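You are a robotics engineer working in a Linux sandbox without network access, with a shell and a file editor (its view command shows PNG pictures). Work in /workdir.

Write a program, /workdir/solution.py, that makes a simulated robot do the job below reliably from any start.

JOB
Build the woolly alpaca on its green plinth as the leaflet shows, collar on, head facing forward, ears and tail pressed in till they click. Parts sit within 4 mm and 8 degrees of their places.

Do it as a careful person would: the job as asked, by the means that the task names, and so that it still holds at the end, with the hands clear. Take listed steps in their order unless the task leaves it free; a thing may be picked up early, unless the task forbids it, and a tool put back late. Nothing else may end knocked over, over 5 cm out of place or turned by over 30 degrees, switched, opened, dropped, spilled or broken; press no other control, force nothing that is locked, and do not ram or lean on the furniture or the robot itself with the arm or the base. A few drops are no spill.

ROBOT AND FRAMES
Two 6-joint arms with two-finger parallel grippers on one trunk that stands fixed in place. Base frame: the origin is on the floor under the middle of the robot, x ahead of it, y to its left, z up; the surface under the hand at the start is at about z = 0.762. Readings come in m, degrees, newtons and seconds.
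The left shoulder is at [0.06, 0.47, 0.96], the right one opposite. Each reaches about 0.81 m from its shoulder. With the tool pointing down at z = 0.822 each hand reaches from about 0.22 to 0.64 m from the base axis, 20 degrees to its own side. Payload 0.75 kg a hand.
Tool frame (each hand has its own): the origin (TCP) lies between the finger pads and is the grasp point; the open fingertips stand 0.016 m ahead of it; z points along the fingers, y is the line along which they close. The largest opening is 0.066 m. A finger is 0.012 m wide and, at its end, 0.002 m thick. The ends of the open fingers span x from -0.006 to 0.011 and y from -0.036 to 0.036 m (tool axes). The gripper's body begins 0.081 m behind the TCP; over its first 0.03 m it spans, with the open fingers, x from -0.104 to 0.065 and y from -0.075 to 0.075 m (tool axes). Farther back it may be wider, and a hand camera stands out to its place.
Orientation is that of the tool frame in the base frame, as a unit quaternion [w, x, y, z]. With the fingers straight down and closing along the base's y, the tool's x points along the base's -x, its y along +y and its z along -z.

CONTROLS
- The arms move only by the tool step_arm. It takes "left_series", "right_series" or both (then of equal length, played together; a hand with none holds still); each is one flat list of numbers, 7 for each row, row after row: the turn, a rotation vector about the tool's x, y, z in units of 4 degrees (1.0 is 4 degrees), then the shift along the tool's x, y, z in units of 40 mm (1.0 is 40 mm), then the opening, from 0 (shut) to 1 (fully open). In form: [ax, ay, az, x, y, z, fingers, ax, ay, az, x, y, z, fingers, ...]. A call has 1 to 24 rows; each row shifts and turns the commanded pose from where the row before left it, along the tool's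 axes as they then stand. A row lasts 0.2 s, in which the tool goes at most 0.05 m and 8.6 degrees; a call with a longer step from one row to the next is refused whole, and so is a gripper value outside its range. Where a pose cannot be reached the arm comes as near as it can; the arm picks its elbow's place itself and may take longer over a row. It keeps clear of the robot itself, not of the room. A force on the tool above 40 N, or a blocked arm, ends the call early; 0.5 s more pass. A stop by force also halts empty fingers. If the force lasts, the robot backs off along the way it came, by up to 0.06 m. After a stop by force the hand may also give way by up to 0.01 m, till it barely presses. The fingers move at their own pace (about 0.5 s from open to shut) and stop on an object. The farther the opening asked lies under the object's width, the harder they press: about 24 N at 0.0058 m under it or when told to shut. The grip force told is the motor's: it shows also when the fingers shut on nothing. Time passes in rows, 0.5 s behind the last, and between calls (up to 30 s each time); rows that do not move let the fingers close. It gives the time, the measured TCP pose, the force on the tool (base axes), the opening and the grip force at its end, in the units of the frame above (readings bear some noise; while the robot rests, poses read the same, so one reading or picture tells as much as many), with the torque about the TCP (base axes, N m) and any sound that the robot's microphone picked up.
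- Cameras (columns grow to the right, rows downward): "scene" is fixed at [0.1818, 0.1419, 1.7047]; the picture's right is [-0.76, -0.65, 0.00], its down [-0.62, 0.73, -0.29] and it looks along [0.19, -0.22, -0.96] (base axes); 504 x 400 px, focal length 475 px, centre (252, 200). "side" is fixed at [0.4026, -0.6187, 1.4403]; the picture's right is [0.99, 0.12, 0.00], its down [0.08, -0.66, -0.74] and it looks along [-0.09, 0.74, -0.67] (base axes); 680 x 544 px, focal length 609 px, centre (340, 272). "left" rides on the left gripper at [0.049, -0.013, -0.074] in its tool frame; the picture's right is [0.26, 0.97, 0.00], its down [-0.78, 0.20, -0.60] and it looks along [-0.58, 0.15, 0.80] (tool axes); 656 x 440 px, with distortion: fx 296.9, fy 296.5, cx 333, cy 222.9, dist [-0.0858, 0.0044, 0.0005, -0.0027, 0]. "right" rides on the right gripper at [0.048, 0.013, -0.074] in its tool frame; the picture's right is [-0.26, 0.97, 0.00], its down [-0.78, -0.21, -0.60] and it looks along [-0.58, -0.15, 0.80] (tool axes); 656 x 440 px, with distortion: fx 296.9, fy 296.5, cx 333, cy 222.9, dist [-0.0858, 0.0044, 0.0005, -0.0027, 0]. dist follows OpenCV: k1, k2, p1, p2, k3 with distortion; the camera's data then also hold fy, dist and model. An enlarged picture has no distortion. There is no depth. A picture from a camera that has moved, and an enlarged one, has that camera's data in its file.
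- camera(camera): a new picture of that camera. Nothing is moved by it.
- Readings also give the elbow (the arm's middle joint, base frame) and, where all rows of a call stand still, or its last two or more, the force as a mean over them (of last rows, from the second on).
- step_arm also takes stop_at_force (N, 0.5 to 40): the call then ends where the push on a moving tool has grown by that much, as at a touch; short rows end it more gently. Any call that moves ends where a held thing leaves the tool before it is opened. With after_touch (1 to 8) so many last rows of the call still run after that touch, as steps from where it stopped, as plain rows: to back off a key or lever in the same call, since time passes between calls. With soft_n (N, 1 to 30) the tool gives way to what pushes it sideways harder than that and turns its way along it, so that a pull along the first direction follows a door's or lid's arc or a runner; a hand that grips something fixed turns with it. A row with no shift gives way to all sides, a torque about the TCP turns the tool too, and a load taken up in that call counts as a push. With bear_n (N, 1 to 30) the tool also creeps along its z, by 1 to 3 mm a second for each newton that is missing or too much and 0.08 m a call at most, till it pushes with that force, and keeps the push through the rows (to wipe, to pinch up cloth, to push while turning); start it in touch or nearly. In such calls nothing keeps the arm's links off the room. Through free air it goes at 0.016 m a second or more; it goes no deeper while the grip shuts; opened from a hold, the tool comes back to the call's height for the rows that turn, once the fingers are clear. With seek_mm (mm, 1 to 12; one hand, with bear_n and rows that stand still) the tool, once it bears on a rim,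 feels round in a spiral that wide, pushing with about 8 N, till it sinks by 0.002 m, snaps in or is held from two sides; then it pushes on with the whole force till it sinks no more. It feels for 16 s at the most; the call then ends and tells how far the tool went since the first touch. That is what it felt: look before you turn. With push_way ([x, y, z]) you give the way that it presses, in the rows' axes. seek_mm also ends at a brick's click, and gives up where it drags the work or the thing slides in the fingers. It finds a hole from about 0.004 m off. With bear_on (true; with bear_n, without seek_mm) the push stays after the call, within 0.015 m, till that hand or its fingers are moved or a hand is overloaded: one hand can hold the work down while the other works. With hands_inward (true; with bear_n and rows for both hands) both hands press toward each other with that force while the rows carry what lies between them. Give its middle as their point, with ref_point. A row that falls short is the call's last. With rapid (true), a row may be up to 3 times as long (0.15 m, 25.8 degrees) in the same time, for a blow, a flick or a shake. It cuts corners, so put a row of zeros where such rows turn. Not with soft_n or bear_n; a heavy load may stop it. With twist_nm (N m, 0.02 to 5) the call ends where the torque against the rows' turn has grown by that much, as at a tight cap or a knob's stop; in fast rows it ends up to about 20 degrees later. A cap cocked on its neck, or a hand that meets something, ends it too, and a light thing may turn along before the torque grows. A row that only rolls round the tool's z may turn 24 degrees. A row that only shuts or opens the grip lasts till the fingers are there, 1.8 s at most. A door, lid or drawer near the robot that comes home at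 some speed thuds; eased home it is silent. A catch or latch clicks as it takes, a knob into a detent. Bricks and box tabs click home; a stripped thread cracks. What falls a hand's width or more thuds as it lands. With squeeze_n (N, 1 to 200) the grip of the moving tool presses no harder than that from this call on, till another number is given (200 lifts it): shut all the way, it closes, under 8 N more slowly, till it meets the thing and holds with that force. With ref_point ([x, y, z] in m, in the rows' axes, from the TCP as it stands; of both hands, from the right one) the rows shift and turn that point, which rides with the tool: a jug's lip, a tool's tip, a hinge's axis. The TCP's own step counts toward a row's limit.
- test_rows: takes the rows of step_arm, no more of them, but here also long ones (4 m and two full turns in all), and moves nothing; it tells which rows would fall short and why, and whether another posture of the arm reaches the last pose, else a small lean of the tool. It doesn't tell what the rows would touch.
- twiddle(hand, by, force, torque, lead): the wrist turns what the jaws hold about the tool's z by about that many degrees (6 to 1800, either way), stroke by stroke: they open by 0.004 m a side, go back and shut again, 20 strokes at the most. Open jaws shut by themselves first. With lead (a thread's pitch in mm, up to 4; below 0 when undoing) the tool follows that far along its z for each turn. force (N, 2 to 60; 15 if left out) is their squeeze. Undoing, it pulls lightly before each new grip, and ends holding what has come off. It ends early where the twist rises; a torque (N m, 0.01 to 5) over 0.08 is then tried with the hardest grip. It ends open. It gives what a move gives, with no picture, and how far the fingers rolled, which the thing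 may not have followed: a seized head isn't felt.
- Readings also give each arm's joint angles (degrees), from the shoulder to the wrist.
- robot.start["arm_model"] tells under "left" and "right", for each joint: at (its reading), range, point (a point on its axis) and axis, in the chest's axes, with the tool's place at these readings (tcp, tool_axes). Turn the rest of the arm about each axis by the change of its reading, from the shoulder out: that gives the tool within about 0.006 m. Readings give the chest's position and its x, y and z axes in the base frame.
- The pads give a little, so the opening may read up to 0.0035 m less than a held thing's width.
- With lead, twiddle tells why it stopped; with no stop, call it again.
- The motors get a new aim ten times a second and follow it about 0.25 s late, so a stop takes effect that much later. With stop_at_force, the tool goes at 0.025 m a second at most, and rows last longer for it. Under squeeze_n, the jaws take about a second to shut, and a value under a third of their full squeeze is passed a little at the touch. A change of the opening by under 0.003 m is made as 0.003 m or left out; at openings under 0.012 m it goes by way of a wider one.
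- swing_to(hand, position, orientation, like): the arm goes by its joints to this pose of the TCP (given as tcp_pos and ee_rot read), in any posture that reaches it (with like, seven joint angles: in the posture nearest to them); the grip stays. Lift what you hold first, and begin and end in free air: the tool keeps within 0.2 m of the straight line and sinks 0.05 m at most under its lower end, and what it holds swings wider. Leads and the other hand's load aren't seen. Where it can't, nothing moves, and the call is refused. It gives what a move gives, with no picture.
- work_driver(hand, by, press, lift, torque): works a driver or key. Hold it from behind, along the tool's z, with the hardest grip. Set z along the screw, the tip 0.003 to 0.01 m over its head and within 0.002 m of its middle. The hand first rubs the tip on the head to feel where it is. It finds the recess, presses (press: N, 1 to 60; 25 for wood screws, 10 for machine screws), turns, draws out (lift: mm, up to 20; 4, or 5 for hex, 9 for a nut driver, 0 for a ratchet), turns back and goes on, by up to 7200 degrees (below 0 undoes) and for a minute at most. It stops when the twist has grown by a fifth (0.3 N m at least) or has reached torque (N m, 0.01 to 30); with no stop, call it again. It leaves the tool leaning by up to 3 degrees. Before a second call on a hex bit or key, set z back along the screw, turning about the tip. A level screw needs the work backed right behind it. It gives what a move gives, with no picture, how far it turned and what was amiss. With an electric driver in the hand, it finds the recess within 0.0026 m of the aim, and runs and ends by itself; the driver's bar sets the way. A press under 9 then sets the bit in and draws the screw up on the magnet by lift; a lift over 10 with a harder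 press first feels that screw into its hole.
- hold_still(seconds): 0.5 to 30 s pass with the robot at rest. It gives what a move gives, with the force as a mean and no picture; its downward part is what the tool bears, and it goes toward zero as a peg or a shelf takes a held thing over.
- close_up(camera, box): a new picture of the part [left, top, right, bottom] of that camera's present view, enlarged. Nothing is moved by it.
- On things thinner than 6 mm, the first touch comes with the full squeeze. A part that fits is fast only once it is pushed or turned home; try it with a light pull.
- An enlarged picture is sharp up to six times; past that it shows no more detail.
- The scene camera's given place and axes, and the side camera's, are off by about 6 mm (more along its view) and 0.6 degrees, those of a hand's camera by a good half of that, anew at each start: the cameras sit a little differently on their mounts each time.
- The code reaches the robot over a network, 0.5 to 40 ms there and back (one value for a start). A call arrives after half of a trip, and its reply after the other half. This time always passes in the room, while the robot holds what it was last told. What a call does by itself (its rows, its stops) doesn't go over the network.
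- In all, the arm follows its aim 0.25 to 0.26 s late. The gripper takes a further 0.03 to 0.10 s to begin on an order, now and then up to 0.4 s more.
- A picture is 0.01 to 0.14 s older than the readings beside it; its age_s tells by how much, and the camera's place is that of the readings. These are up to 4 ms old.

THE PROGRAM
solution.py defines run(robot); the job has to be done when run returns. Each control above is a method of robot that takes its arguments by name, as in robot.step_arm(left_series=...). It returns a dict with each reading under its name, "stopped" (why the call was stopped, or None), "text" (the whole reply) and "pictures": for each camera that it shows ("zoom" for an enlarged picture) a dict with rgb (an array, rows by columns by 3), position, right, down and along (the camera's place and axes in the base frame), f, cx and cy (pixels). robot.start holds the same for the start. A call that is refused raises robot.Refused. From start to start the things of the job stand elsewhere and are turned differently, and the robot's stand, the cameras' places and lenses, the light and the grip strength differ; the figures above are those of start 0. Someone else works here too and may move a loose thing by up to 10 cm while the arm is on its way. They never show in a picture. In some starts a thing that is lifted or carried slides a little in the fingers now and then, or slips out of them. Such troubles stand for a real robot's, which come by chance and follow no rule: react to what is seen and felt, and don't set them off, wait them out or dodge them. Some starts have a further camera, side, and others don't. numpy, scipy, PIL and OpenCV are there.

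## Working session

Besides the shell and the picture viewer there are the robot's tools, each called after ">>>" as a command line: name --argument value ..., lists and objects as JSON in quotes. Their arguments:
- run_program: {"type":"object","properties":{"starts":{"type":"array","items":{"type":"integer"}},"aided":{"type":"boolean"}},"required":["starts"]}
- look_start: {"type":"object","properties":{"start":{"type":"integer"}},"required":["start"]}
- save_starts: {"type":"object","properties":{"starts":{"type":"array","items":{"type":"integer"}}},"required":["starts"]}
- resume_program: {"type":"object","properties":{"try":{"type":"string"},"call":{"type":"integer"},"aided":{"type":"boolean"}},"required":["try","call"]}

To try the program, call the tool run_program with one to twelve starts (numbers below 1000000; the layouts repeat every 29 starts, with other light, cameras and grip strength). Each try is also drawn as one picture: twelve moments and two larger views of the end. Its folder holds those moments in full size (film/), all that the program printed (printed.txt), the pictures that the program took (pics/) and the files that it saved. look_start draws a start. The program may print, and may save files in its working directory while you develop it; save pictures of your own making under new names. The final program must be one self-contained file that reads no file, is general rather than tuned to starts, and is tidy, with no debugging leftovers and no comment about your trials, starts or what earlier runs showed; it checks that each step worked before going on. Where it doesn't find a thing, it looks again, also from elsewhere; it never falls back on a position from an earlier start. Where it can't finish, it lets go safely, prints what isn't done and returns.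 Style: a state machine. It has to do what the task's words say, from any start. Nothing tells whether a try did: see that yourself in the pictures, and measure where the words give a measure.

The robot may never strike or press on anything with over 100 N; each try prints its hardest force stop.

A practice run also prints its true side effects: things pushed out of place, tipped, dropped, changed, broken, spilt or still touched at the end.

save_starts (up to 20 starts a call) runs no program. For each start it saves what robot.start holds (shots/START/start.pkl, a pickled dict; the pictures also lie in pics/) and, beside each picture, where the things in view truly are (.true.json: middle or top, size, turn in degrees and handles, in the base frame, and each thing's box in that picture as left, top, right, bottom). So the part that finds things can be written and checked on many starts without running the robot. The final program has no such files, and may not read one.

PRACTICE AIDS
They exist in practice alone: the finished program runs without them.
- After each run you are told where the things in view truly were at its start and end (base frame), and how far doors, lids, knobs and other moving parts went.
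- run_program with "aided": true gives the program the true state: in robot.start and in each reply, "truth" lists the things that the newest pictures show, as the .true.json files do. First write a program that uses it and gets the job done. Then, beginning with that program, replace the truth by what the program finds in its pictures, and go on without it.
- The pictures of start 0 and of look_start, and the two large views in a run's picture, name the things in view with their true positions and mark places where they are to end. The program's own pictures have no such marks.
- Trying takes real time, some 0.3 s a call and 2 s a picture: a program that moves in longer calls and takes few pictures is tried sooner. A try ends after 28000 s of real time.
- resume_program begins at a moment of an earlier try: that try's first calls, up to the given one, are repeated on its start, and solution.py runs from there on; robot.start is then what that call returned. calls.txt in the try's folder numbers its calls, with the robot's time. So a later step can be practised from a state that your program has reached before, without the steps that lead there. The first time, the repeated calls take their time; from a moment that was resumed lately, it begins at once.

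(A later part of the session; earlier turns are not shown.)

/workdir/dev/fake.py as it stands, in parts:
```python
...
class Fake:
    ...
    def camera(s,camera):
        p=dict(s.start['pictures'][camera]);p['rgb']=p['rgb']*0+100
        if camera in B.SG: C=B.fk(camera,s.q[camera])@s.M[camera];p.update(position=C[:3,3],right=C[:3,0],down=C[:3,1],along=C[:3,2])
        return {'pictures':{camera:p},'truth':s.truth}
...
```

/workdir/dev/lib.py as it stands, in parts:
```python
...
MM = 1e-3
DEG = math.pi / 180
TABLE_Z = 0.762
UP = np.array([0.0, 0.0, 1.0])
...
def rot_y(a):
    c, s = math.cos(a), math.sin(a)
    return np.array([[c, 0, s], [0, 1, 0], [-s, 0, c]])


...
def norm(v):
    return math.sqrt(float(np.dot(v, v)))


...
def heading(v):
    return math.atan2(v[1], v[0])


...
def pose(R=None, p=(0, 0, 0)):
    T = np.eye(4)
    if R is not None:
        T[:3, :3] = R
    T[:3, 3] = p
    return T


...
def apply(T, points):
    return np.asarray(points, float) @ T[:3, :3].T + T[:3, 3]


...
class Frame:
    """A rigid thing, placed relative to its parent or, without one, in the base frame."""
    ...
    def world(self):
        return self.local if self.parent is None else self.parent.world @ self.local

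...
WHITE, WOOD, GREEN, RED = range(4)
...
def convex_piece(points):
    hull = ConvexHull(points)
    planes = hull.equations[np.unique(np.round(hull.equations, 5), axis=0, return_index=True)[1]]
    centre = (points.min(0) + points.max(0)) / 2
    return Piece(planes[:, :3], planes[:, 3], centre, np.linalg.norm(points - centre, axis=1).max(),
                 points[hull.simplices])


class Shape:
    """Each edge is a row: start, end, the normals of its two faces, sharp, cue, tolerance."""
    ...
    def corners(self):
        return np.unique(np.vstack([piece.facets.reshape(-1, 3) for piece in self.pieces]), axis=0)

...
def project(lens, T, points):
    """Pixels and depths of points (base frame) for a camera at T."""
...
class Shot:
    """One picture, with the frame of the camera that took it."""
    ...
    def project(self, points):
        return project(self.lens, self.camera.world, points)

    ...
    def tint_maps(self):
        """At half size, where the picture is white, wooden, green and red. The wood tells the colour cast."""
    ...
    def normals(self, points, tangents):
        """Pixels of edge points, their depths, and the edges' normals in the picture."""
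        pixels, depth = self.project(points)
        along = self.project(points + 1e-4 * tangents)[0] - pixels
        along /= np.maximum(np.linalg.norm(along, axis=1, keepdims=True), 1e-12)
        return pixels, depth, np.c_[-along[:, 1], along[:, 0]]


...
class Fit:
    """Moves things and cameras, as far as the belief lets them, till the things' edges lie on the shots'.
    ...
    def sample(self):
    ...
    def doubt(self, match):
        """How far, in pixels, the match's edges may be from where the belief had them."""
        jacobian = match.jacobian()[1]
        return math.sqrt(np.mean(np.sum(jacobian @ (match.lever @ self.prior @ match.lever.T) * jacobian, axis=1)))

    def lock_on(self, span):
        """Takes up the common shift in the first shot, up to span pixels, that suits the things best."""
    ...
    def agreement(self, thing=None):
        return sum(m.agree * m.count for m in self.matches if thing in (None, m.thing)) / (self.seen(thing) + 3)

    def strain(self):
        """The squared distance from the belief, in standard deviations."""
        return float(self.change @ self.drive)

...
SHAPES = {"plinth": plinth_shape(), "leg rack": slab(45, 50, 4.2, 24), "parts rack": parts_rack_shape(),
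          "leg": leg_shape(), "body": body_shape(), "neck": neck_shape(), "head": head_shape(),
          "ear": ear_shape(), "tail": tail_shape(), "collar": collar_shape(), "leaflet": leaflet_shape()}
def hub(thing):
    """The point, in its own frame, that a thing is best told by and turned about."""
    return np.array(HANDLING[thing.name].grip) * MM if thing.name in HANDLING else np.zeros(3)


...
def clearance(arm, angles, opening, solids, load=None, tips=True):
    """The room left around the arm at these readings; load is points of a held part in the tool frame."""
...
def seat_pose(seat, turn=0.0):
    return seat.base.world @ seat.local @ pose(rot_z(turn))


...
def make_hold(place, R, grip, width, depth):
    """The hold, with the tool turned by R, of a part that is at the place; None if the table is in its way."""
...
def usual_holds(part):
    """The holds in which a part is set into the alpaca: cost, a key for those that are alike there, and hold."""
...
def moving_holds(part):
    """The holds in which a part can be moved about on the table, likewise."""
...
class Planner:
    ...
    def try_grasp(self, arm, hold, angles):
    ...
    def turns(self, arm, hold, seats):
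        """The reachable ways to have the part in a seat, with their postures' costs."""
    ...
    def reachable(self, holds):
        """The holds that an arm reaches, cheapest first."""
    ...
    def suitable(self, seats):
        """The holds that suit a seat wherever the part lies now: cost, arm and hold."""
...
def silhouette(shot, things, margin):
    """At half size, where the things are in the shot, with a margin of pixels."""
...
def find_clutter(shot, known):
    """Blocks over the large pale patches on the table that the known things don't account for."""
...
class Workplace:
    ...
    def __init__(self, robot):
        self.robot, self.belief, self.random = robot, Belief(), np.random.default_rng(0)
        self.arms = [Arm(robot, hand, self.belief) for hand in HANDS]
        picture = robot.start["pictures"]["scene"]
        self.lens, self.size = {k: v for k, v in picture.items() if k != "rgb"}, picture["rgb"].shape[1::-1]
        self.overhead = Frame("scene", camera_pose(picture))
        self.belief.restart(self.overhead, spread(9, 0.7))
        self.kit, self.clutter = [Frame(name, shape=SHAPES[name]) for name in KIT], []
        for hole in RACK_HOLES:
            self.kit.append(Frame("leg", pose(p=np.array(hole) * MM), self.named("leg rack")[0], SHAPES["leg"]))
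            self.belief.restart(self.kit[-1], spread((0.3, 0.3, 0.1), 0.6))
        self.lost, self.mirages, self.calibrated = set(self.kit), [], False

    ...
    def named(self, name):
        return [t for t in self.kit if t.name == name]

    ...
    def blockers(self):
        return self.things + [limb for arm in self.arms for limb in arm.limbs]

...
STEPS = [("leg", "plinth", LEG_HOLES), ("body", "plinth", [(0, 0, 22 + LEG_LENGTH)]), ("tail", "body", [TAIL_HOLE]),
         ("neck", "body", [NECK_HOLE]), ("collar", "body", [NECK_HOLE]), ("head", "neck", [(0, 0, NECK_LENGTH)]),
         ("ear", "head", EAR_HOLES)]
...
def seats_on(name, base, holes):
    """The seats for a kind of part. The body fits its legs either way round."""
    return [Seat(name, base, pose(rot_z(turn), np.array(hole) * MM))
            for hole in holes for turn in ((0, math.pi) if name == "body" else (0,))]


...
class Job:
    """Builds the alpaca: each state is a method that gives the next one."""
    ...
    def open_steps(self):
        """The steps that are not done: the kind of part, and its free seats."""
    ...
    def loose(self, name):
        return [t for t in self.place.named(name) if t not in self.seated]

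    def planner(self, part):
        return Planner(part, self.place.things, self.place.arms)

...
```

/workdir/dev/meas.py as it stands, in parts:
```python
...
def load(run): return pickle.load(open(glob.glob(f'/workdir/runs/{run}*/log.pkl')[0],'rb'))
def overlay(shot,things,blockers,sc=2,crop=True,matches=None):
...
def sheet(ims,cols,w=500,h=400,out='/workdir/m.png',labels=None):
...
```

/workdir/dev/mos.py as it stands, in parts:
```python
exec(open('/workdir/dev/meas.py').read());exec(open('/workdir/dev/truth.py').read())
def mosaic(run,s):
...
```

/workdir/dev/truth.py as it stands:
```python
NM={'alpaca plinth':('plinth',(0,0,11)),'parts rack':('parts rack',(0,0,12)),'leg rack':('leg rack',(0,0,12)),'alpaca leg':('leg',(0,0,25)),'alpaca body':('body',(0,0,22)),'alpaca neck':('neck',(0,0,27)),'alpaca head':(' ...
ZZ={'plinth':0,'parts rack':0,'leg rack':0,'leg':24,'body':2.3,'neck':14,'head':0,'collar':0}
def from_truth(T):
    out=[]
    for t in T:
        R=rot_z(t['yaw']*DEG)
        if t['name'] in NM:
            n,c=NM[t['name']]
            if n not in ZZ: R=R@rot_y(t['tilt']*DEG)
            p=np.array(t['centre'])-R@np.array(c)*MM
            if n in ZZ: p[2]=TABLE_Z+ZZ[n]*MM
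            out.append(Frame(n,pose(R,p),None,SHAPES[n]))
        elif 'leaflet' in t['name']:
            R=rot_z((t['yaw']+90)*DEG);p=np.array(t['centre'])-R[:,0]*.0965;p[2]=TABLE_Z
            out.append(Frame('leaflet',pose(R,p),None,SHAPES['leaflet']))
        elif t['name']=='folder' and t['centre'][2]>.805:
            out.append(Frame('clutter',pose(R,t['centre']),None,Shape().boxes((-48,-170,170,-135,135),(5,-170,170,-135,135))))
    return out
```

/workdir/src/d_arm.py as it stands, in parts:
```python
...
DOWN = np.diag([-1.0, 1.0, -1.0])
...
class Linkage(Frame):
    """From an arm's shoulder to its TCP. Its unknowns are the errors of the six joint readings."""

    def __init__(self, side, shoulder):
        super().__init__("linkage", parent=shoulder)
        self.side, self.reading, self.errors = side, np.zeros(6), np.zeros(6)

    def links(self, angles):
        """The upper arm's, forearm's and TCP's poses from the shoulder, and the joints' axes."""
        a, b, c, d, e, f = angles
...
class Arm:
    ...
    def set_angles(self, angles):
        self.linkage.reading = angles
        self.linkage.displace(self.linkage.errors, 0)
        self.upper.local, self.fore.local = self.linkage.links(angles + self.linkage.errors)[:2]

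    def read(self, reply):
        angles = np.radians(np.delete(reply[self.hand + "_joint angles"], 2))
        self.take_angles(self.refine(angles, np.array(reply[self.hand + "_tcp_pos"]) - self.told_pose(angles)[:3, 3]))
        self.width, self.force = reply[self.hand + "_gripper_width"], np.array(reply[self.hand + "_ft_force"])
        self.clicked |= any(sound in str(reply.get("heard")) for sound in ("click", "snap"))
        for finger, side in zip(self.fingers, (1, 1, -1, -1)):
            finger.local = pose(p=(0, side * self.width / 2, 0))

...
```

View /workdir/m.png

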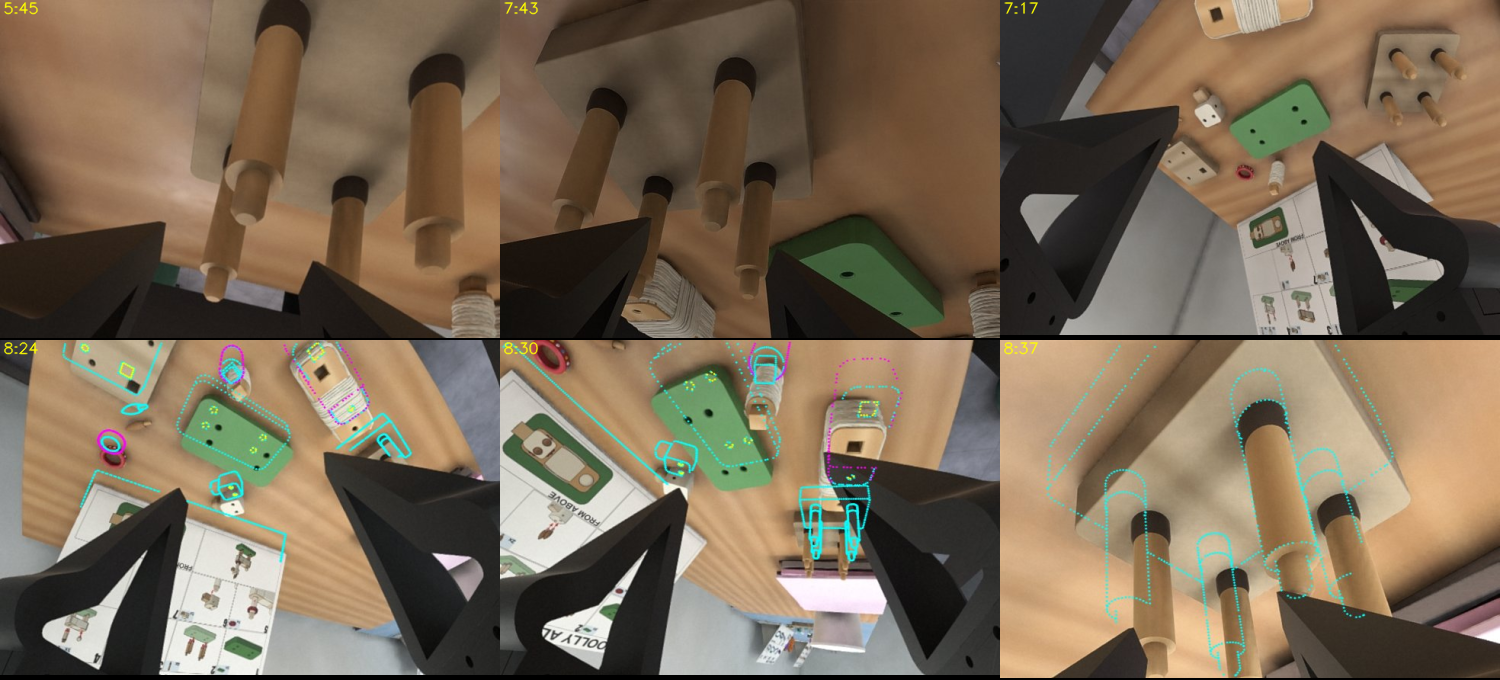

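```bash
cd /workdir; cat > dev/rs.py <<'E'
exec(open('/workdir/dev/meas.py').read());exec(open('/workdir/dev/truth.py').read());import time
U=np.repeat([MM,DEG],3)
class R0:
    Refused=Exception
    def __init__(s,n): s.start=pickle.load(open(f'/workdir/shots/{n%29}/start.pkl','rb'))
def restore(run,start,n):
    d=pickle.load(open(f'/workdir/runs/{run:03d}_start{start}/ov/{n:04d}.pkl','rb'));job=Job(R0(start));w=job.place
    F={}
    for i,t in zip(d['kit'],w.kit): F[i]=t
    for a,arm in zip(d['arms'],w.arms):
        for k in ('tool','camera','linkage','shoulder'): F[a[k]]=getattr(arm,k)
    F[d['overhead']]=w.overhead
    w.belief.slots={};w.belief.covariance=d['cov'].copy()
    for i,(name,par,local,reading,errors,slot) in enumerate(d['frames']):
        if i not in F: continue
        f=F[i];f.local=local;f.parent=F.get(par) if par is not None else None
        if reading is not None: f.reading,f.errors=reading,errors
        if slot is not None: w.belief.slots[f]=slot
    for a,arm in zip(d['arms'],w.arms):
        arm.set_angles(arm.angles);arm.width=arm.opening=a['width'];arm.held=F.get(a['held'])
        for finger,side in zip(arm.fingers,(1,1,-1,-1)): finger.local=pose(p=(0,side*arm.width/2,0))
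    w.lost={F[i] for i in d['lost']};w.calibrated=True
    for c in d['clutter']:
        s=Shape();s.pieces.append(convex_piece(c.reshape(-1,3)));w.clutter.append(Frame('clutter',shape=s))
    shots=[Shot(dict(l,rgb=cv2.imdecode(j,1)[:,:,::-1]),F[c]) for l,c,j in d['shots']]
    for t in w.kit:
        if t.parent is not None and t.parent.name not in('tool','leg rack'):
            name,base,holes=[s for s in STEPS if s[0]==t.name][0]
            job.seated[t]=min(seats_on(name,t.parent,holes),key=lambda s:norm((s.local-t.local).ravel()*np.tile([1,1,1,100],4)))
    job.truth=d['truth']
    return job,w,shots,[F[i] for i in d['targets']]
def ov(w,shot,sc=1,crop=False): return overlay(shot,[t for t in w.things if len(t.shape.edges)],w.blockers(),sc,crop)
def snaps(run,start): return [int(f[-8:-4]) for f in sorted(glob.glob(f'/workdir/runs/{run:03d}_start{start}/ov/*.pkl'))]
E
cat > /tmp/t.py <<'E'
exec(open('/workdir/dev/rs.py').read())
job,w,shots,T=restore(15,5,45);a=w.arms[0];print(a.camera.local[:3,3]/MM,[ (p.normals@a.camera.local[:3,3]+p.offsets).max()/MM for p in a.tool.shape.pieces])
ims=[]
for run,s,n in ((15,8,24),(15,7,17)):
    job,w,shots,T=restore(run,s,n)
    kit=[t for t in w.things if t.name in SHAPES and t.name!='leaflet']
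    fit=Fit(w.belief,shots,kit,w.blockers());fit.sample();d=np.mean([fit.doubt(m) for m in fit.matches] or [0]);print('doubt',d)
    fit.lock_on(min(3*d,60));ims.append(ov(w,shots[0]));print(fit.run(6).agreement(),fit.strain());ims.append(ov(w,shots[0]));print([np.degrees(a.linkage.errors) for a in w.arms])
sheet(ims,2,656,440)
for s in (0,1,2,3,5,6,7):
    job,w,shots,T=restore(15,s,snaps(15,s)[-1]);print(s,[np.degrees(a.linkage.errors) for a in w.arms],[(a.camera.local[:3,3]/MM).round() for a in w.arms])
E
python3 /tmp/t.py
```

```text
[ 46.93 -13.9  -78.45] [np.float64(30.9287332547442), np.float64(22.9287332547442), np.float64(112.9287332547442), np.float64(82.9287332547442), np.float64(-0.4520787331726839)]
doubt 20.71156614573296
0.2573771924238574 7.448125058637221
[array([-0.93, -0.25,  0.05,  3.06, -1.02,  1.06]), array([-0.04,  0.34, -0.02, -0.99,  1.43,  0.03])]
doubt 22.07949890933223
0.2949412863335331 26.434712419989136
[array([-2.55,  0.14,  0.04,  5.36,  1.46, -2.52]), array([0., 0., 0., 0., 0., 0.])]
0 [array([ 1.14,  0.13,  0.11, -2.76, -0.25, -0.54]), array([-0.77, -0.09, -0.01,  2.13,  1.77, -0.35])] [array([ 51., -11., -76.]), array([ 51.,  12., -71.])]
1 [array([-0.36,  0.14, -0.03,  0.4 ,  2.18,  1.51]), array([-0.08,  0.35,  0.05,  1.51,  0.93,  3.45])] [array([ 50., -14., -73.]), array([ 51.,  12., -74.])]
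2 [array([ 0.39,  0.24, -0.26, -1.78,  0.36, -0.62]), array([-0.27, -0.26, -0.28,  1.05, -0.89, -4.21])] [array([ 47., -13., -77.]), array([ 47.,  14., -72.])]
3 [array([ 1.11, -0.48, -0.4 , -0.48, -2.11,  0.51]), array([-1.1 , -0.05,  0.2 ,  0.65,  2.13,  1.15])] [array([ 53., -14., -76.]), array([ 50.,  16., -73.])]
5 [array([-0.94,  1.05, -1.27,  3.3 , -0.61, -0.75]), array([ 0.09,  0.18,  0.3 , -0.73, -0.74, -1.77])] [array([ 47., -14., -79.]), array([ 49.,  11., -75.])]
6 [array([-1.12,  0.12,  0.06,  2.02,  0.43, -2.93]), array([-0.22,  0.25,  0.22,  1.47, -2.8 , -2.07])] [array([ 52.,  -9., -73.]), array([ 51.,  15., -71.])]
7 [array([-0.73, -0.49,  0.19,  2.67,  0.53,  2.23]), array([-0.78, -0.25, -0.62,  1.36,  1.87, -1.86])] [array([ 54., -15., -79.]), array([ 48.,  16., -72.])]
```

View /workdir/m.png

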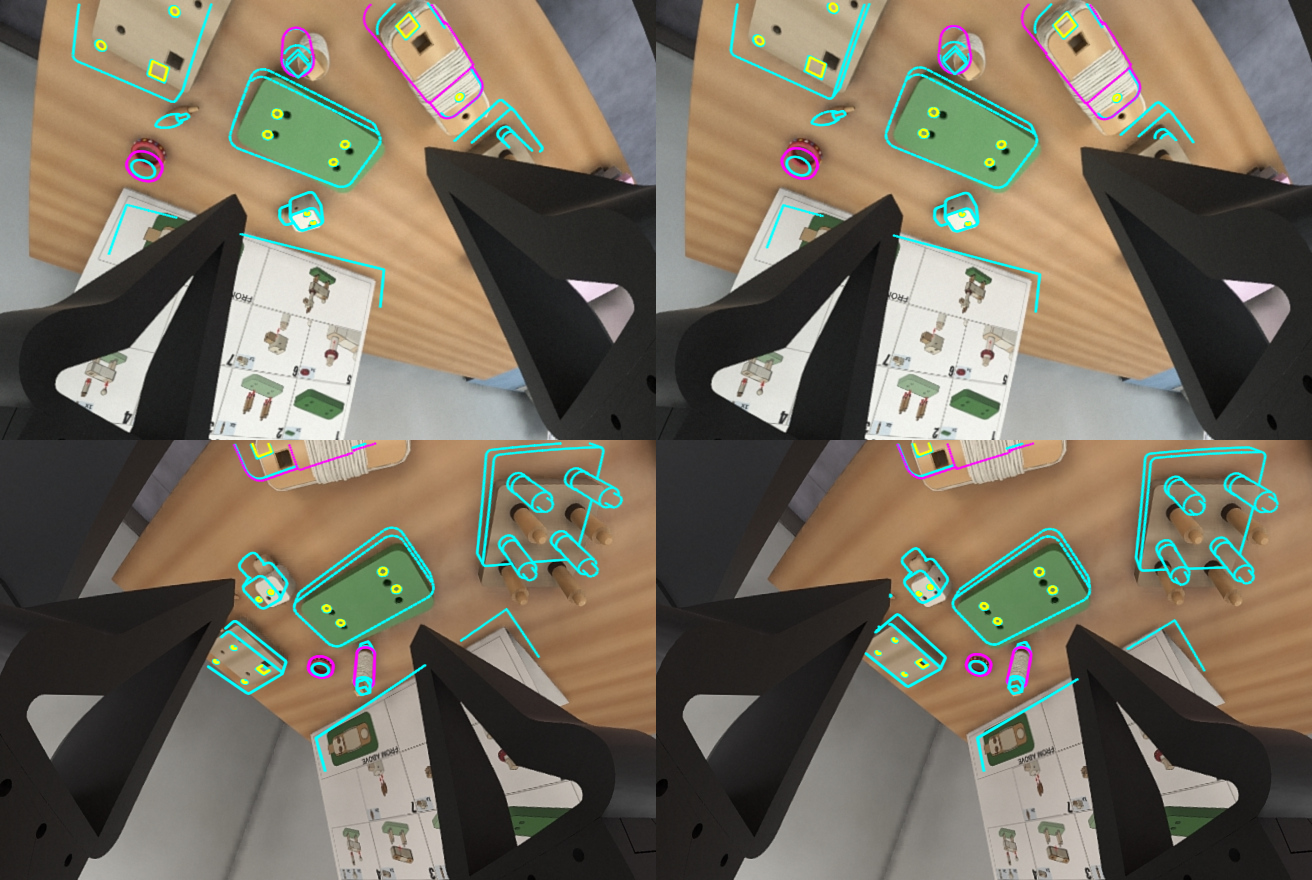

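```bash
cd /workdir; cat > /tmp/t.py <<'E'
exec(open('/workdir/dev/rs.py').read())
for s,n in ((0,0),(1,0),(6,0),(2,0)):
    job,w,shots,T=restore(15,s,snaps(15,s)[-1])
    name,seats=job.open_steps()[0];print(s,name,[(x.local[:3,3]/MM).round() for x in seats],'head yaw',heading(seats[0].base.world[:3,0])/DEG,seat_pose(seats[0])[:3,3])
    for part in job.loose(name):
        P=job.planner(part);print(' part',part in w.lost,apply(part.world,hub(part)),heading(part.world[:3,2 if name=='ear' else 0])/DEG)
        print('  suitable',[(round(c,1),a.hand,round(math.copysign(math.acos(-h.pose[2,2])/DEG,-h.pose[2,0]))) for c,a,h in P.suitable(seats)])
        hs=P.reachable(usual_holds(part));print('  usual',len(hs),sum(P.try_grasp(a,h,q)[1] is not None for c,a,k,h,q in hs))
        hs=P.reachable(moving_holds(part));print('  moving',len(hs),sum(P.try_grasp(a,h,q)[1] is not None for c,a,k,h,q in hs))
        if name=='ear':
          for arm in w.arms:
            for tilt in (0,15,30,45,60,75,90):
                hold=make_hold(pose(p=2*UP),rot_y(-tilt*DEG)@DOWN,*P.handling[:2],P.handling.depth);o=[]
                for c,seat,turn,q in sorted(P.turns(arm,hold,seats),key=lambda x:x[2]):
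                    o.append('%d:%.1f/%.1f'%(turn/DEG+.5,c,clearance(arm,q,.0174,P.around)/MM))
                print('   ',arm.hand,tilt,' '.join(o))
    if s==1: break
E
python3 /tmp/t.py
```

```text
0 ear [array([ -5., -10.,  32.])] head yaw -119.50617097716453 [ 0.45 -0.03  0.97]
 part False [ 0.3  -0.17  0.76] -3.429023786236389
  suitable [(np.float64(3.8), 'left', -90), (np.float64(3.8), 'left', -90), (np.float64(2.4), 'left', -75), (np.float64(2.4), 'left', -75), (np.float64(2.4), 'left', -60), (np.float64(2.4), 'left', -60), (np.float64(2.3), 'left', -45), (np.float64(2.3), 'left', -45), (np.float64(3.1), 'left', -30), (np.float64(3.1), 'left', -30), (np.float64(1.6), 'left', 30), (np.float64(1.6), 'left', 30), (np.float64(0.7), 'left', 45), (np.float64(0.7), 'left', 45), (np.float64(1.0), 'left', 60), (np.float64(1.0), 'left', 60), (np.float64(0.7), 'left', 75), (np.float64(0.7), 'left', 75), (np.float64(1.1), 'left', 90), (np.float64(1.1), 'left', 90), (np.float64(4.8), 'right', -90), (np.float64(4.8), 'right', -90), (np.float64(3.0), 'right', -75), (np.float64(3.0), 'right', -75), (np.float64(2.4), 'right', -60), (np.float64(2.4), 'right', -60), (np.float64(2.5), 'right', -45), (np.float64(2.5), 'right', -45), (np.float64(3.3), 'right', -30), (np.float64(3.3), 'right', -30), (np.float64(5.1), 'right', -15), (np.float64(5.1), 'right', -15), (np.float64(5.3), 'right', 15), (np.float64(5.3), 'right', 15), (np.float64(2.0), 'right', 30), (np.float64(2.0), 'right', 30), (np.float64(1.2), 'right', 45), (np.float64(1.2), 'right', 45), (np.float64(1.0), 'right', 60), (np.float64(1.0), 'right', 60), (np.float64(1.4), 'right', 75), (np.float64(1.4), 'right', 75), (np.float64(2.4), 'right', 90), (np.float64(2.4), 'right', 90)]
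  usual 0 0
  moving 0 0
    left 0 
    left 15 
    left 30 30:0.5/-0.1 45:0.1/1.8 60:0.0/4.1 75:0.0/5.1 90:0.1/5.1 105:0.5/5.1
    left 45 15:0.5/0.4 30:0.3/0.5 45:0.2/2.7 60:0.0/4.4 75:0.0/4.9 90:0.2/4.9 105:0.3/4.9 120:0.4/4.3
    left 60 0:2.2/-0.4 15:0.8/0.9 30:0.9/1.4 45:0.9/3.5 60:2.2/5.0 75:2.1/5.2 90:0.8/5.2 105:0.8/5.2 120:0.7/4.9 135:2.2/3.4
    left 75 0:1.6/-0.0 15:1.4/1.2 30:1.3/2.5 45:0.8/3.1 60:0.4/4.6 75:0.5/6.0 90:0.9/6.0 105:1.5/6.0 120:1.2/4.5 135:1.5/3.0
    left 90 0:1.6/-0.1 15:1.1/1.2 30:0.7/2.8 45:0.3/3.2 60:0.0/4.6 75:0.1/4.6 90:0.4/4.6 105:0.9/4.6 120:1.3/3.4 135:1.7/3.0
    right 0 
    right 15 120:1.1/4.0 135:0.4/1.1 150:0.1/-2.5 165:0.1/-1.3 180:0.1/-2.6 195:0.2/-3.6 210:0.6/-5.1
    right 30 105:0.4/5.1 120:0.2/4.0 135:0.1/1.6 150:0.0/-0.2 165:0.0/-1.7 180:0.0/-1.4 195:0.1/-3.2 210:0.1/-4.6 225:0.2/-3.2 240:1.3/-2.9
    right 45 90:1.8/4.9 105:0.5/4.9 120:0.4/4.3 135:0.4/2.4 150:0.2/0.4 165:0.0/0.1 180:0.1/-1.1 195:0.3/-3.6 210:0.3/-4.8 225:0.4/-3.9 240:0.5/-4.8
    right 60 90:1.3/5.2 105:0.8/5.2 120:0.9/4.9 135:1.0/3.4 150:1.4/1.3 180:2.4/-0.5 195:1.0/-3.4 210:0.9/-5.2 225:0.8/-3.9 240:0.7/-5.4
    right 75 90:1.3/6.0 105:1.3/6.0 120:1.5/4.5 135:1.1/3.0 150:0.5/2.4 165:0.0/1.1 180:0.3/-0.1 195:1.0/-3.2 210:1.5/-5.2 225:1.2/-2.9 240:1.0/-4.7
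    right 90 90:1.6/4.6 105:1.3/4.6 120:1.0/3.4 135:0.6/3.0 150:0.2/2.6 165:0.0/1.1 180:0.1/-0.2 195:0.5/-3.2 210:0.9/-4.6 225:1.3/-2.6 240:1.5/-4.1
1 ear [array([ -5., -10.,  32.])] head yaw -40.09005341815915 [0.45 0.04 0.97]
 part False [ 0.34 -0.09  0.76] 7.311117843348941
  suitable [(np.float64(4.5), 'left', -90), (np.float64(4.5), 'left', -90), (np.float64(3.3), 'left', -75), (np.float64(3.3), 'left', -75), (np.float64(3.3), 'left', -60), (np.float64(3.3), 'left', -60), (np.float64(3.7), 'left', -45), (np.float64(3.7), 'left', -45), (np.float64(4.5), 'left', -30), (np.float64(4.5), 'left', -30), (np.float64(6.8), 'left', -15), (np.float64(6.8), 'left', -15), (np.float64(2.4), 'left', 30), (np.float64(2.4), 'left', 30), (np.float64(1.3), 'left', 45), (np.float64(1.3), 'left', 45), (np.float64(1.0), 'left', 60), (np.float64(1.0), 'left', 60), (np.float64(1.6), 'left', 75), (np.float64(1.6), 'left', 75), (np.float64(2.5), 'left', 90), (np.float64(2.5), 'left', 90), (np.float64(3.5), 'right', -90), (np.float64(3.5), 'right', -90), (np.float64(2.4), 'right', -75), (np.float64(2.4), 'right', -75), (np.float64(2.6), 'right', -60), (np.float64(2.6), 'right', -60), (np.float64(2.3), 'right', -45), (np.float64(2.3), 'right', -45), (np.float64(3.2), 'right', -30), (np.float64(3.2), 'right', -30), (np.float64(1.6), 'right', 30), (np.float64(1.6), 'right', 30), (np.float64(0.7), 'right', 45), (np.float64(0.7), 'right', 45), (np.float64(1.1), 'right', 60), (np.float64(1.1), 'right', 60), (np.float64(0.7), 'right', 75), (np.float64(0.7), 'right', 75), (np.float64(1.0), 'right', 90), (np.float64(1.0), 'right', 90)]
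  usual 0 0
  moving 0 0
    left 0 
    left 15 0:0.0/-2.8 15:0.1/-1.7 30:0.4/-2.3 45:1.1/1.2 300:1.1/-0.2 315:0.4/-1.7 330:0.1/-4.8 345:0.0/-3.4
    left 30 0:0.0/-1.5 15:0.1/-2.0 30:0.1/-0.3 45:0.2/1.7 60:0.6/4.0 285:0.6/1.1 300:0.2/-3.3 315:0.1/-3.3 330:0.1/-4.3 345:0.0/-3.1
    left 45 0:0.0/-1.3 15:0.2/0.2 30:0.4/0.3 45:0.4/2.5 60:0.4/4.2 285:0.4/-0.2 300:0.4/-5.1 315:0.4/-4.0 330:0.2/-4.5 345:0.0/-3.7
    left 60 0:3.7/-0.6 15:1.1/0.7 30:0.9/1.2 45:0.8/3.3 60:0.7/4.8 75:2.3/5.2 270:2.1/4.3 285:0.7/-0.7 300:0.8/-5.5 315:0.9/-3.9 330:1.1/-5.0 345:3.7/-3.3
    left 75 0:0.1/-0.2 15:0.8/1.0 30:1.3/2.3 45:1.4/3.0 60:1.1/4.4 75:1.9/6.0 270:1.8/4.2 285:1.1/-0.5 300:1.4/-4.9 315:1.3/-3.1 330:0.8/-5.4 345:0.1/-3.1
    left 90 0:0.0/-0.3 15:0.4/1.1 30:0.8/2.7 45:1.2/3.1 60:1.5/4.5 75:2.0/4.6 270:1.9/1.8 285:1.5/-0.4 300:1.2/-3.9 315:0.8/-2.5 330:0.3/-4.7 345:0.0/-3.1
    right 0 
    right 15 
    right 30 60:1.0/4.0 75:0.2/5.1 90:0.0/5.1 105:0.1/5.1 120:0.5/3.9
    right 45 45:0.4/2.5 60:0.3/4.2 75:0.1/4.9 90:0.0/4.9 105:0.1/4.9 120:0.2/4.1 135:0.3/2.3 150:2.1/0.2
    right 60 30:1.7/1.2 45:0.7/3.3 60:0.8/4.8 75:0.9/5.2 90:6.8/5.2 105:1.4/5.2 120:0.8/4.8 135:0.8/3.3 150:0.8/1.1
    right 75 30:1.3/2.3 45:1.3/3.0 60:1.3/4.4 75:0.7/6.0 90:0.5/6.0 105:0.5/6.0 120:1.1/4.3 135:1.4/2.9 150:1.2/2.2
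    right 90 30:1.5/2.7 45:1.1/3.1 60:0.7/4.5 75:0.2/4.6 90:0.0/4.6 105:0.1/4.6 120:0.5/3.4 135:1.0/3.0 150:1.3/2.6
```

```bash
cd /workdir; cat > /tmp/t.py <<'E'
exec(open('/workdir/dev/rs.py').read())
ims=[]
for s in (0,1,6):
    last=None
    for n in snaps(15,s):
        job,w,shots,T=restore(15,s,n);e=[t for t in w.named('ear') if t.parent is None and t not in w.lost]
        cur=np.array([[*(apply(t.world,hub(t))/MM),math.acos(t.world[2,2])/DEG,(apply(t.world,t.shape.corners)[:,2].min()-TABLE_Z)/MM] for t in e])
        if last is None or cur.shape!=last.shape or np.abs(cur-last).max(initial=0)>2.5: print(s,n,cur.round(1).tolist(),'plinth z %.1f'%(w.kit[0].world[2,3]/MM));last=cur
E
python3 /tmp/t.py; grep "locate ear" runs/015_start{0,1,6}/trace.txt
```

```text
0 15 [] plinth z 0.0
0 19 [[297.8, -168.7, 766.2, 81.7, -2.7], [244.7, -229.7, 765.8, 87.5, -2.4]] plinth z 761.7
0 23 [[299.6, -168.0, 764.8, 85.7, -3.7], [246.1, -228.4, 765.8, 88.0, -2.4]] plinth z 761.7
0 25 [[299.6, -167.9, 764.0, 88.6, -4.3], [246.0, -228.1, 765.7, 88.1, -2.6]] plinth z 761.7
0 36 [[297.5, -169.1, 763.7, 88.9, -4.5], [243.3, -228.6, 766.1, 86.4, -2.3]] plinth z 761.7
0 512 [[295.3, -169.4, 763.9, 89.0, -4.3]] plinth z 761.8
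1 15 [] plinth z 0.0
1 23 [[340.7, -85.3, 765.4, 98.3, -2.8], [535.6, -149.9, 765.9, 82.7, -2.9]] plinth z 761.7
1 36 [[338.3, -85.9, 765.2, 100.5, -3.2], [533.0, -150.9, 765.7, 84.0, -2.9]] plinth z 761.7
1 179 [[337.1, -85.6, 765.3, 100.7, -3.1], [531.6, -149.8, 766.8, 86.6, -1.6]] plinth z 762.0
1 509 [[336.1, -84.5, 765.2, 101.2, -3.2]] plinth z 761.9
1 611 [[334.6, -84.8, 764.9, 88.2, -3.3]] plinth z 762.0
1 637 [[335.6, -84.8, 764.0, 113.5, -6.1]] plinth z 762.0
1 676 [[335.6, -85.4, 761.3, 115.0, -9.0]] plinth z 762.0
6 16 [] plinth z 0.0
6 24 [[472.6, -250.0, 767.6, 88.1, -0.6], [365.8, 276.9, 768.3, 97.0, 0.2]] plinth z 762.0
6 33 [[474.3, -248.5, 767.9, 87.1, -0.4], [366.2, 279.3, 765.3, 100.6, -3.0]] plinth z 762.0
6 496 [[365.1, 279.2, 764.9, 100.7, -3.4]] plinth z 762.0
runs/015_start0/trace.txt:[15] locate ear 3 0.77 True [ 296. -167.  768.] tilt 92
runs/015_start0/trace.txt:[15] locate ear 3 0.67 True [ 243. -228.  768.] tilt 83
runs/015_start1/trace.txt:[15] locate ear 3 0.75 True [343. -84. 768.] tilt 103
runs/015_start1/trace.txt:[15] locate ear 3 0.73 True [ 537. -149.  768.] tilt 77
runs/015_start6/trace.txt:[16] locate ear 3 0.81 True [ 478. -250.  772.] tilt 81
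runs/015_start6/trace.txt:[16] locate ear 3 0.65 True [ 413. -208.  768.] tilt 75
runs/015_start6/trace.txt:[16] locate ear 3 0.66 True [374. 277. 768.] tilt 97
```

```bash
cd /workdir; head -20 runs/015_start6/trace.txt | cut -c1-220; cat > /tmp/t.py <<'E'
exec(open('/workdir/dev/rs.py').read())
job,w,shots,T=restore(15,6,snaps(15,6)[-1]);sh=shots[0];ims=[]
for p in ((.4,-.207,.768),(.366,.279,.768),(.465,-.252,.768)):
    u=sh.project(p)[0][0].astype(int);im=ov(w,sh,1);ims.append(sh.rgb[u[1]-70:u[1]+70,u[0]-70:u[0]+70,::-1])
job,w,shots,T=restore(15,6,24);ims.append(ov(w,shots[0]));ims.append(cv2.imread('/workdir/runs/015_start6/ov/0016.jpg'))
job,w,shots,T=restore(15,2,snaps(15,2)[-1]);ims.append(ov(w,shots[0],1,True))
sheet(ims,3,500,440)
E
python3 /tmp/t.py
```

```text
[0] == SURVEY
[16] study [16]  0.0s
[16] locate plinth 1 0.94 True [491. -84. 762.] tilt 0
[16] locate body 1 0.93 True [305.  66. 795.] tilt 0
[16] locate leg rack 1 0.89 True [449. 134. 762.] tilt 0
[16] locate parts rack 1 0.85 True [ 409. -267.  762.] tilt 0
[16] locate head 1 0.95 True [ 286. -242.  781.] tilt 0
[16] locate leaflet 1 0.99 True [644. -41. 762.] tilt 0
[16] locate collar 1 0.92 True [ 580. -175.  767.] tilt 0
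[16] locate neck 1 0.92 True [ 350. -158.  812.] tilt 0
[16] locate tail 3 0.70 True [532.  12. 774.] tilt 65
[16] locate ear 3 0.81 True [ 478. -250.  772.] tilt 81
[16] locate ear 3 0.65 True [ 413. -208.  768.] tilt 75
[16] study [16] *plinth=0.91 *body=0.89 *leg rack=0.88 *parts rack=0.75 *head=0.92 *collar=0.87 *neck=0.85 *tail=0.72 *ear=0.85 *ear=0.34 [-0.1  0.2  0.  -0.6  0.4  0.1] [ 0.6  4.4  1.2  0.4  5.  -5.5] 0.7s
[16] locate ear 3 0.66 True [374. 277. 768.] tilt 97
[17] travel left [56. 29. 57.  5. 82. -4.] err [-0.2  0.3 -0.1 -0.1 -0.   0.4] 0.0s
[19] travel left [ 48.  18.  96.  24.  42. -69.] err [-0.   0.1  0.   0.3  0.1 -0.2] 0.0s
[21] travel left [57. 20. 93. 12. 39. 27.] err [-0.  -0.  -0.   0.   0.1 -0.1] 0.0s
[23] travel left [49. 45. 38. 20. 86. 66.] err [ 0.1 -0.2  0.3 -0.1 -0.2 -0. ] 0.0s
[24] study [24] ear=0.38 ear=0.41 0.2s
```

View /workdir/m.png

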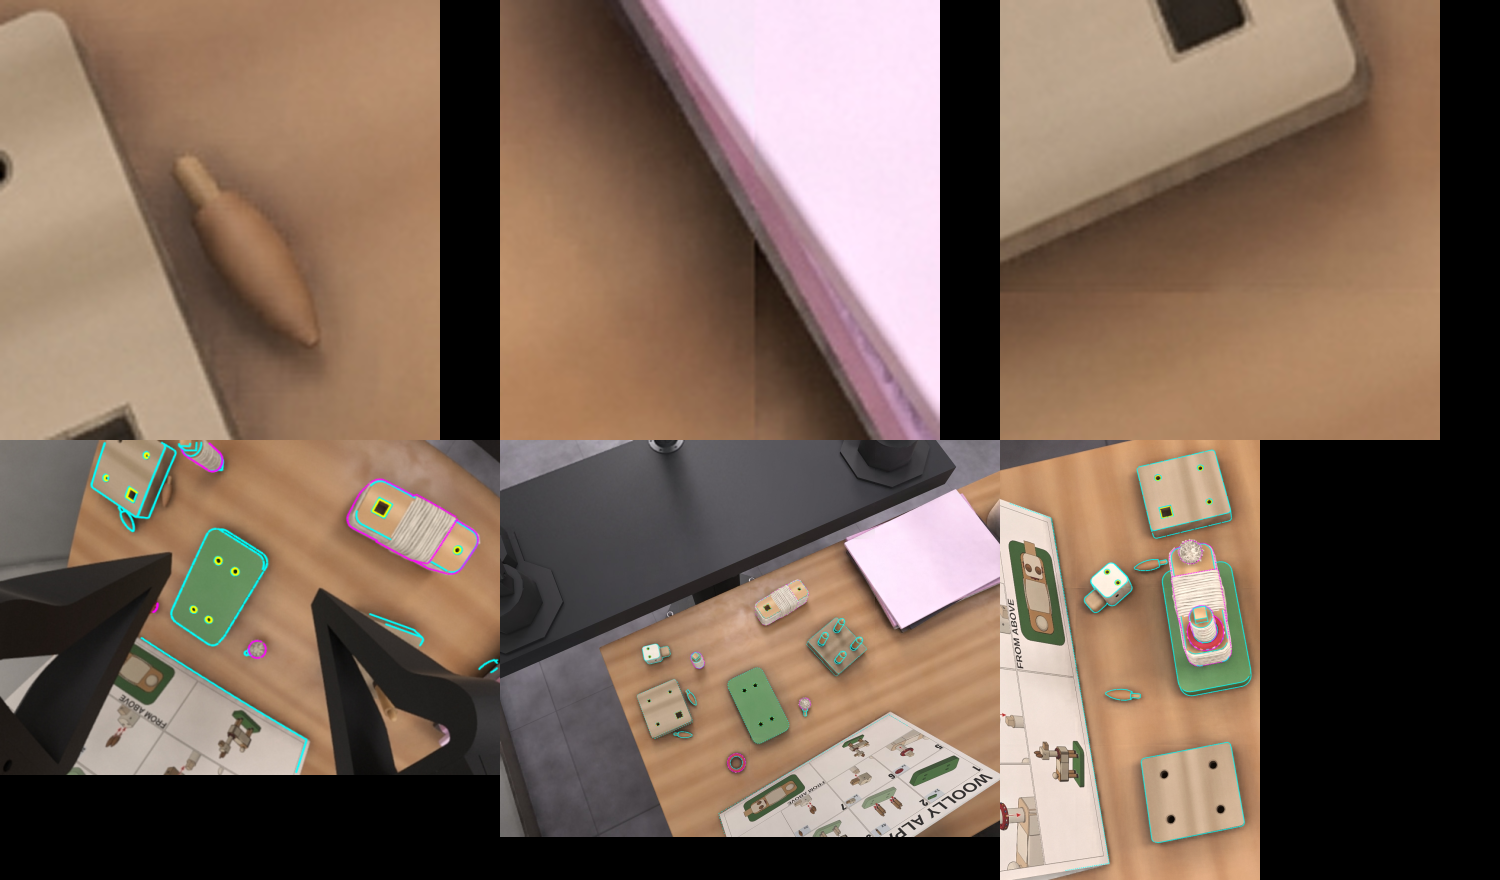

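View /workdir/runs/015_start8/film.png

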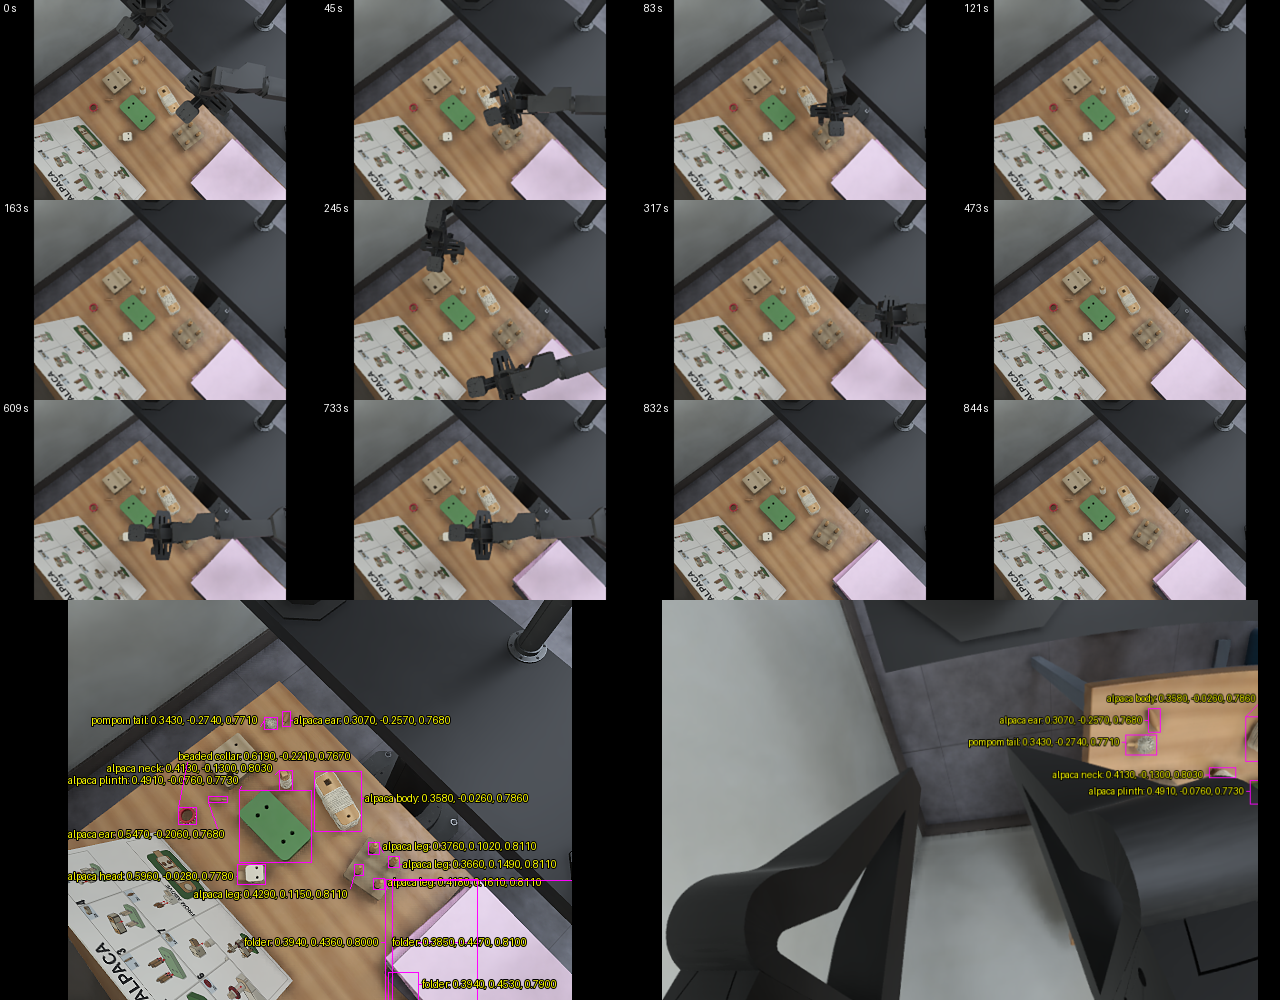

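```bash
cd /workdir; cat > /tmp/t.py <<'E'
exec(open('/workdir/dev/rs.py').read())
L=load('015_start8');last=None
for i,(n,k,r) in enumerate(L):
    f=[(t['centre'],t['yaw']) for t in r.get('truth',[]) if t['name']=='folder' and t['centre'][2]>.805]
    if f and f!=last: print(i+1,f,r.get('clock'));last=f
job,w,shots,T=restore(15,8,24);print([ (c.shape.corners.min(0),c.shape.corners.max(0)) for c in w.clutter])
E
python3 /tmp/t.py; grep -E "travel|PLAN" runs/015_start8/trace.txt | awk -F'[][]' '$2>=150 && $2<=225' | cut -c1-120 | head -30
```

```text
1 [([0.395, 0.429, 0.81], -88.0)] 3.0
188 [([0.387, 0.443, 0.81], -90.0)] 616.6
191 [([0.385, 0.447, 0.81], -90.0)] 649.6
[]
[151] travel left [40. 43. 50.  2. 69. -6.] err [-0.   0.2 -0.8  0.   0.1 -0.1] 0.0s
[168] travel left [ 47.  -5. 119.   3.  62.  -8.] err [-0.3  0.2 -0.1  0.2  0.1  0. ] 0.0s
[170] travel left [35. 13. 96.  2. 67. -7.] err [ 0.  -0.2  0.4  0.1 -0.3  0.1] 0.0s
[172] travel left [27. 37. 57.  2. 81. -5.] err [ 0.1 -0.3  0.5  0.  -0.3  0.1] 0.0s
[174] travel left [61. 22. 82.  2. 72. -6.] err [-0.1  0.2  0.1  0.2 -0.  -0.1] 0.0s
[176] travel left [49. 40. 53.  2. 83. -5.] err [ 0.1  0.1 -0.3 -0.1  0.5  0.2] 0.0s
[178] travel left [41. 43. 51.  2. 69. -6.] err [ 0.2  0.1 -0.2 -0.1  0.4  0.2] 0.0s
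[180] travel right [ 47.  -5. 120.   8.  59.  -4.] err [-0.2 -0.1  0.3 -0.1 -0.  -0.3] 0.0s
[182] travel right [34. 13. 97.  8. 64. -2.] err [-0.1  0.2 -0.  -0.2  0.2 -0.2] 0.0s
[184] travel right [26. 37. 58.  7. 79. -1.] err [ 0.2 -0.1  0.1 -0.2  0.   0.2] 0.0s
[185] PLAN leg left to leg [-40. -13.  22.] tilt 52 open 36 w 14 0.0s
[188] travel left [ 39.  22. 124.  95. -22. 113.] err [ 0.2 -1.3 -0.9 -1.   0.  -0.7] 0.0s
[206] travel left [ 47.  -5. 119.   2.  62.  -8.] err [-0.4  0.4 -0.3  0.5  0.3  0.3] 0.0s
[208] travel left [35. 13. 96.  2. 67. -7.] err [-0.1 -0.   0.1  0.1 -0.1  0.2] 0.0s
[210] travel left [27. 37. 57.  2. 81. -5.] err [-0.1  0.1 -0.   0.2 -0.   0.2] 0.0s
[212] travel left [61. 22. 82.  2. 72. -6.] err [-0.   0.1 -0.   0.2  0.1  0. ] 0.0s
[214] travel left [49. 39. 53.  2. 83. -5.] err [ 0.1 -0.2  0.3 -0.  -0.3  0.3] 0.0s
[216] travel left [40. 43. 51.  2. 69. -6.] err [ 0.1  0.3 -0.6 -0.1  0.5  0.3] 0.0s
[218] travel right [ 47.  -5. 120.   8.  59.  -4.] err [-0.  -0.   0.   0.2 -0.2  0.1] 0.0s
[220] travel right [34. 13. 97.  8. 64. -2.] err [ 0.1 -0.2  0.2 -0.3  0.1 -0. ] 0.0s
[222] travel right [26. 37. 58.  7. 79. -1.] err [-0.  -0.7  1.2 -0.2 -0.9  0.1] 0.0s
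```

```bash
cd /workdir; cat > /tmp/t.py <<'E'
exec(open('/workdir/dev/rs.py').read())
ims=[]
for run,s in ((15,8),(15,0),(15,1),(15,2),(15,3),(15,6),(15,7),(14,19)):
    n=snaps(run,s);_,_,shots,_=restore(run,s,n[0]);job,w,_,_=restore(run,s,n[1]);sh=shots[0];sh.camera=w.overhead
    cl=find_clutter(sh,[t for t in w.things if t.name!='clutter'])
    u=sh.project((.36,.36,.81))[0][0].astype(int).clip(0,sh.size-1);print(s,len(w.clutter),len(cl),sh.rgb[u[1],u[0]],[ (c.shape.corners.min(0),c.shape.corners.max(0)) for c in cl])
    im=cv2.resize(sh.rgb[:,:,::-1],None,fx=.5,fy=.5).copy();im[sh.tint_maps[WHITE]>0]=im[sh.tint_maps[WHITE]>0]//2+np.uint8([0,120,0]);im[silhouette(sh,cl,0),2]=255;ims.append(im)
sheet(ims,4,400,330)
E
python3 /tmp/t.py
```

```text
8 0 1 [227 209 231] [(array([0.27, 0.26, 0.76]), array([0.53, 0.55, 0.82]))]
0 0 2 [230 221 248] [(array([0.24, 0.32, 0.76]), array([0.47, 0.5 , 0.82])), (array([ 0.64, -0.41,  0.76]), array([ 0.84, -0.28,  0.82]))]
1 0 2 [172 136 100] [(array([0.21, 0.37, 0.76]), array([0.47, 0.52, 0.82])), (array([ 0.77, -0.49,  0.76]), array([ 0.91, -0.23,  0.82]))]
2 0 0 [168 128 102] []
3 0 1 [252 252 252] [(array([0.24, 0.31, 0.76]), array([0.48, 0.55, 0.82]))]
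6 0 1 [254 231 251] [(array([0.08, 0.21, 0.76]), array([0.48, 0.77, 0.82]))]
7 0 0 [167 128  95] []
19 0 1 [230 216 239] [(array([0.21, 0.3 , 0.76]), array([0.46, 0.63, 0.82]))]
```

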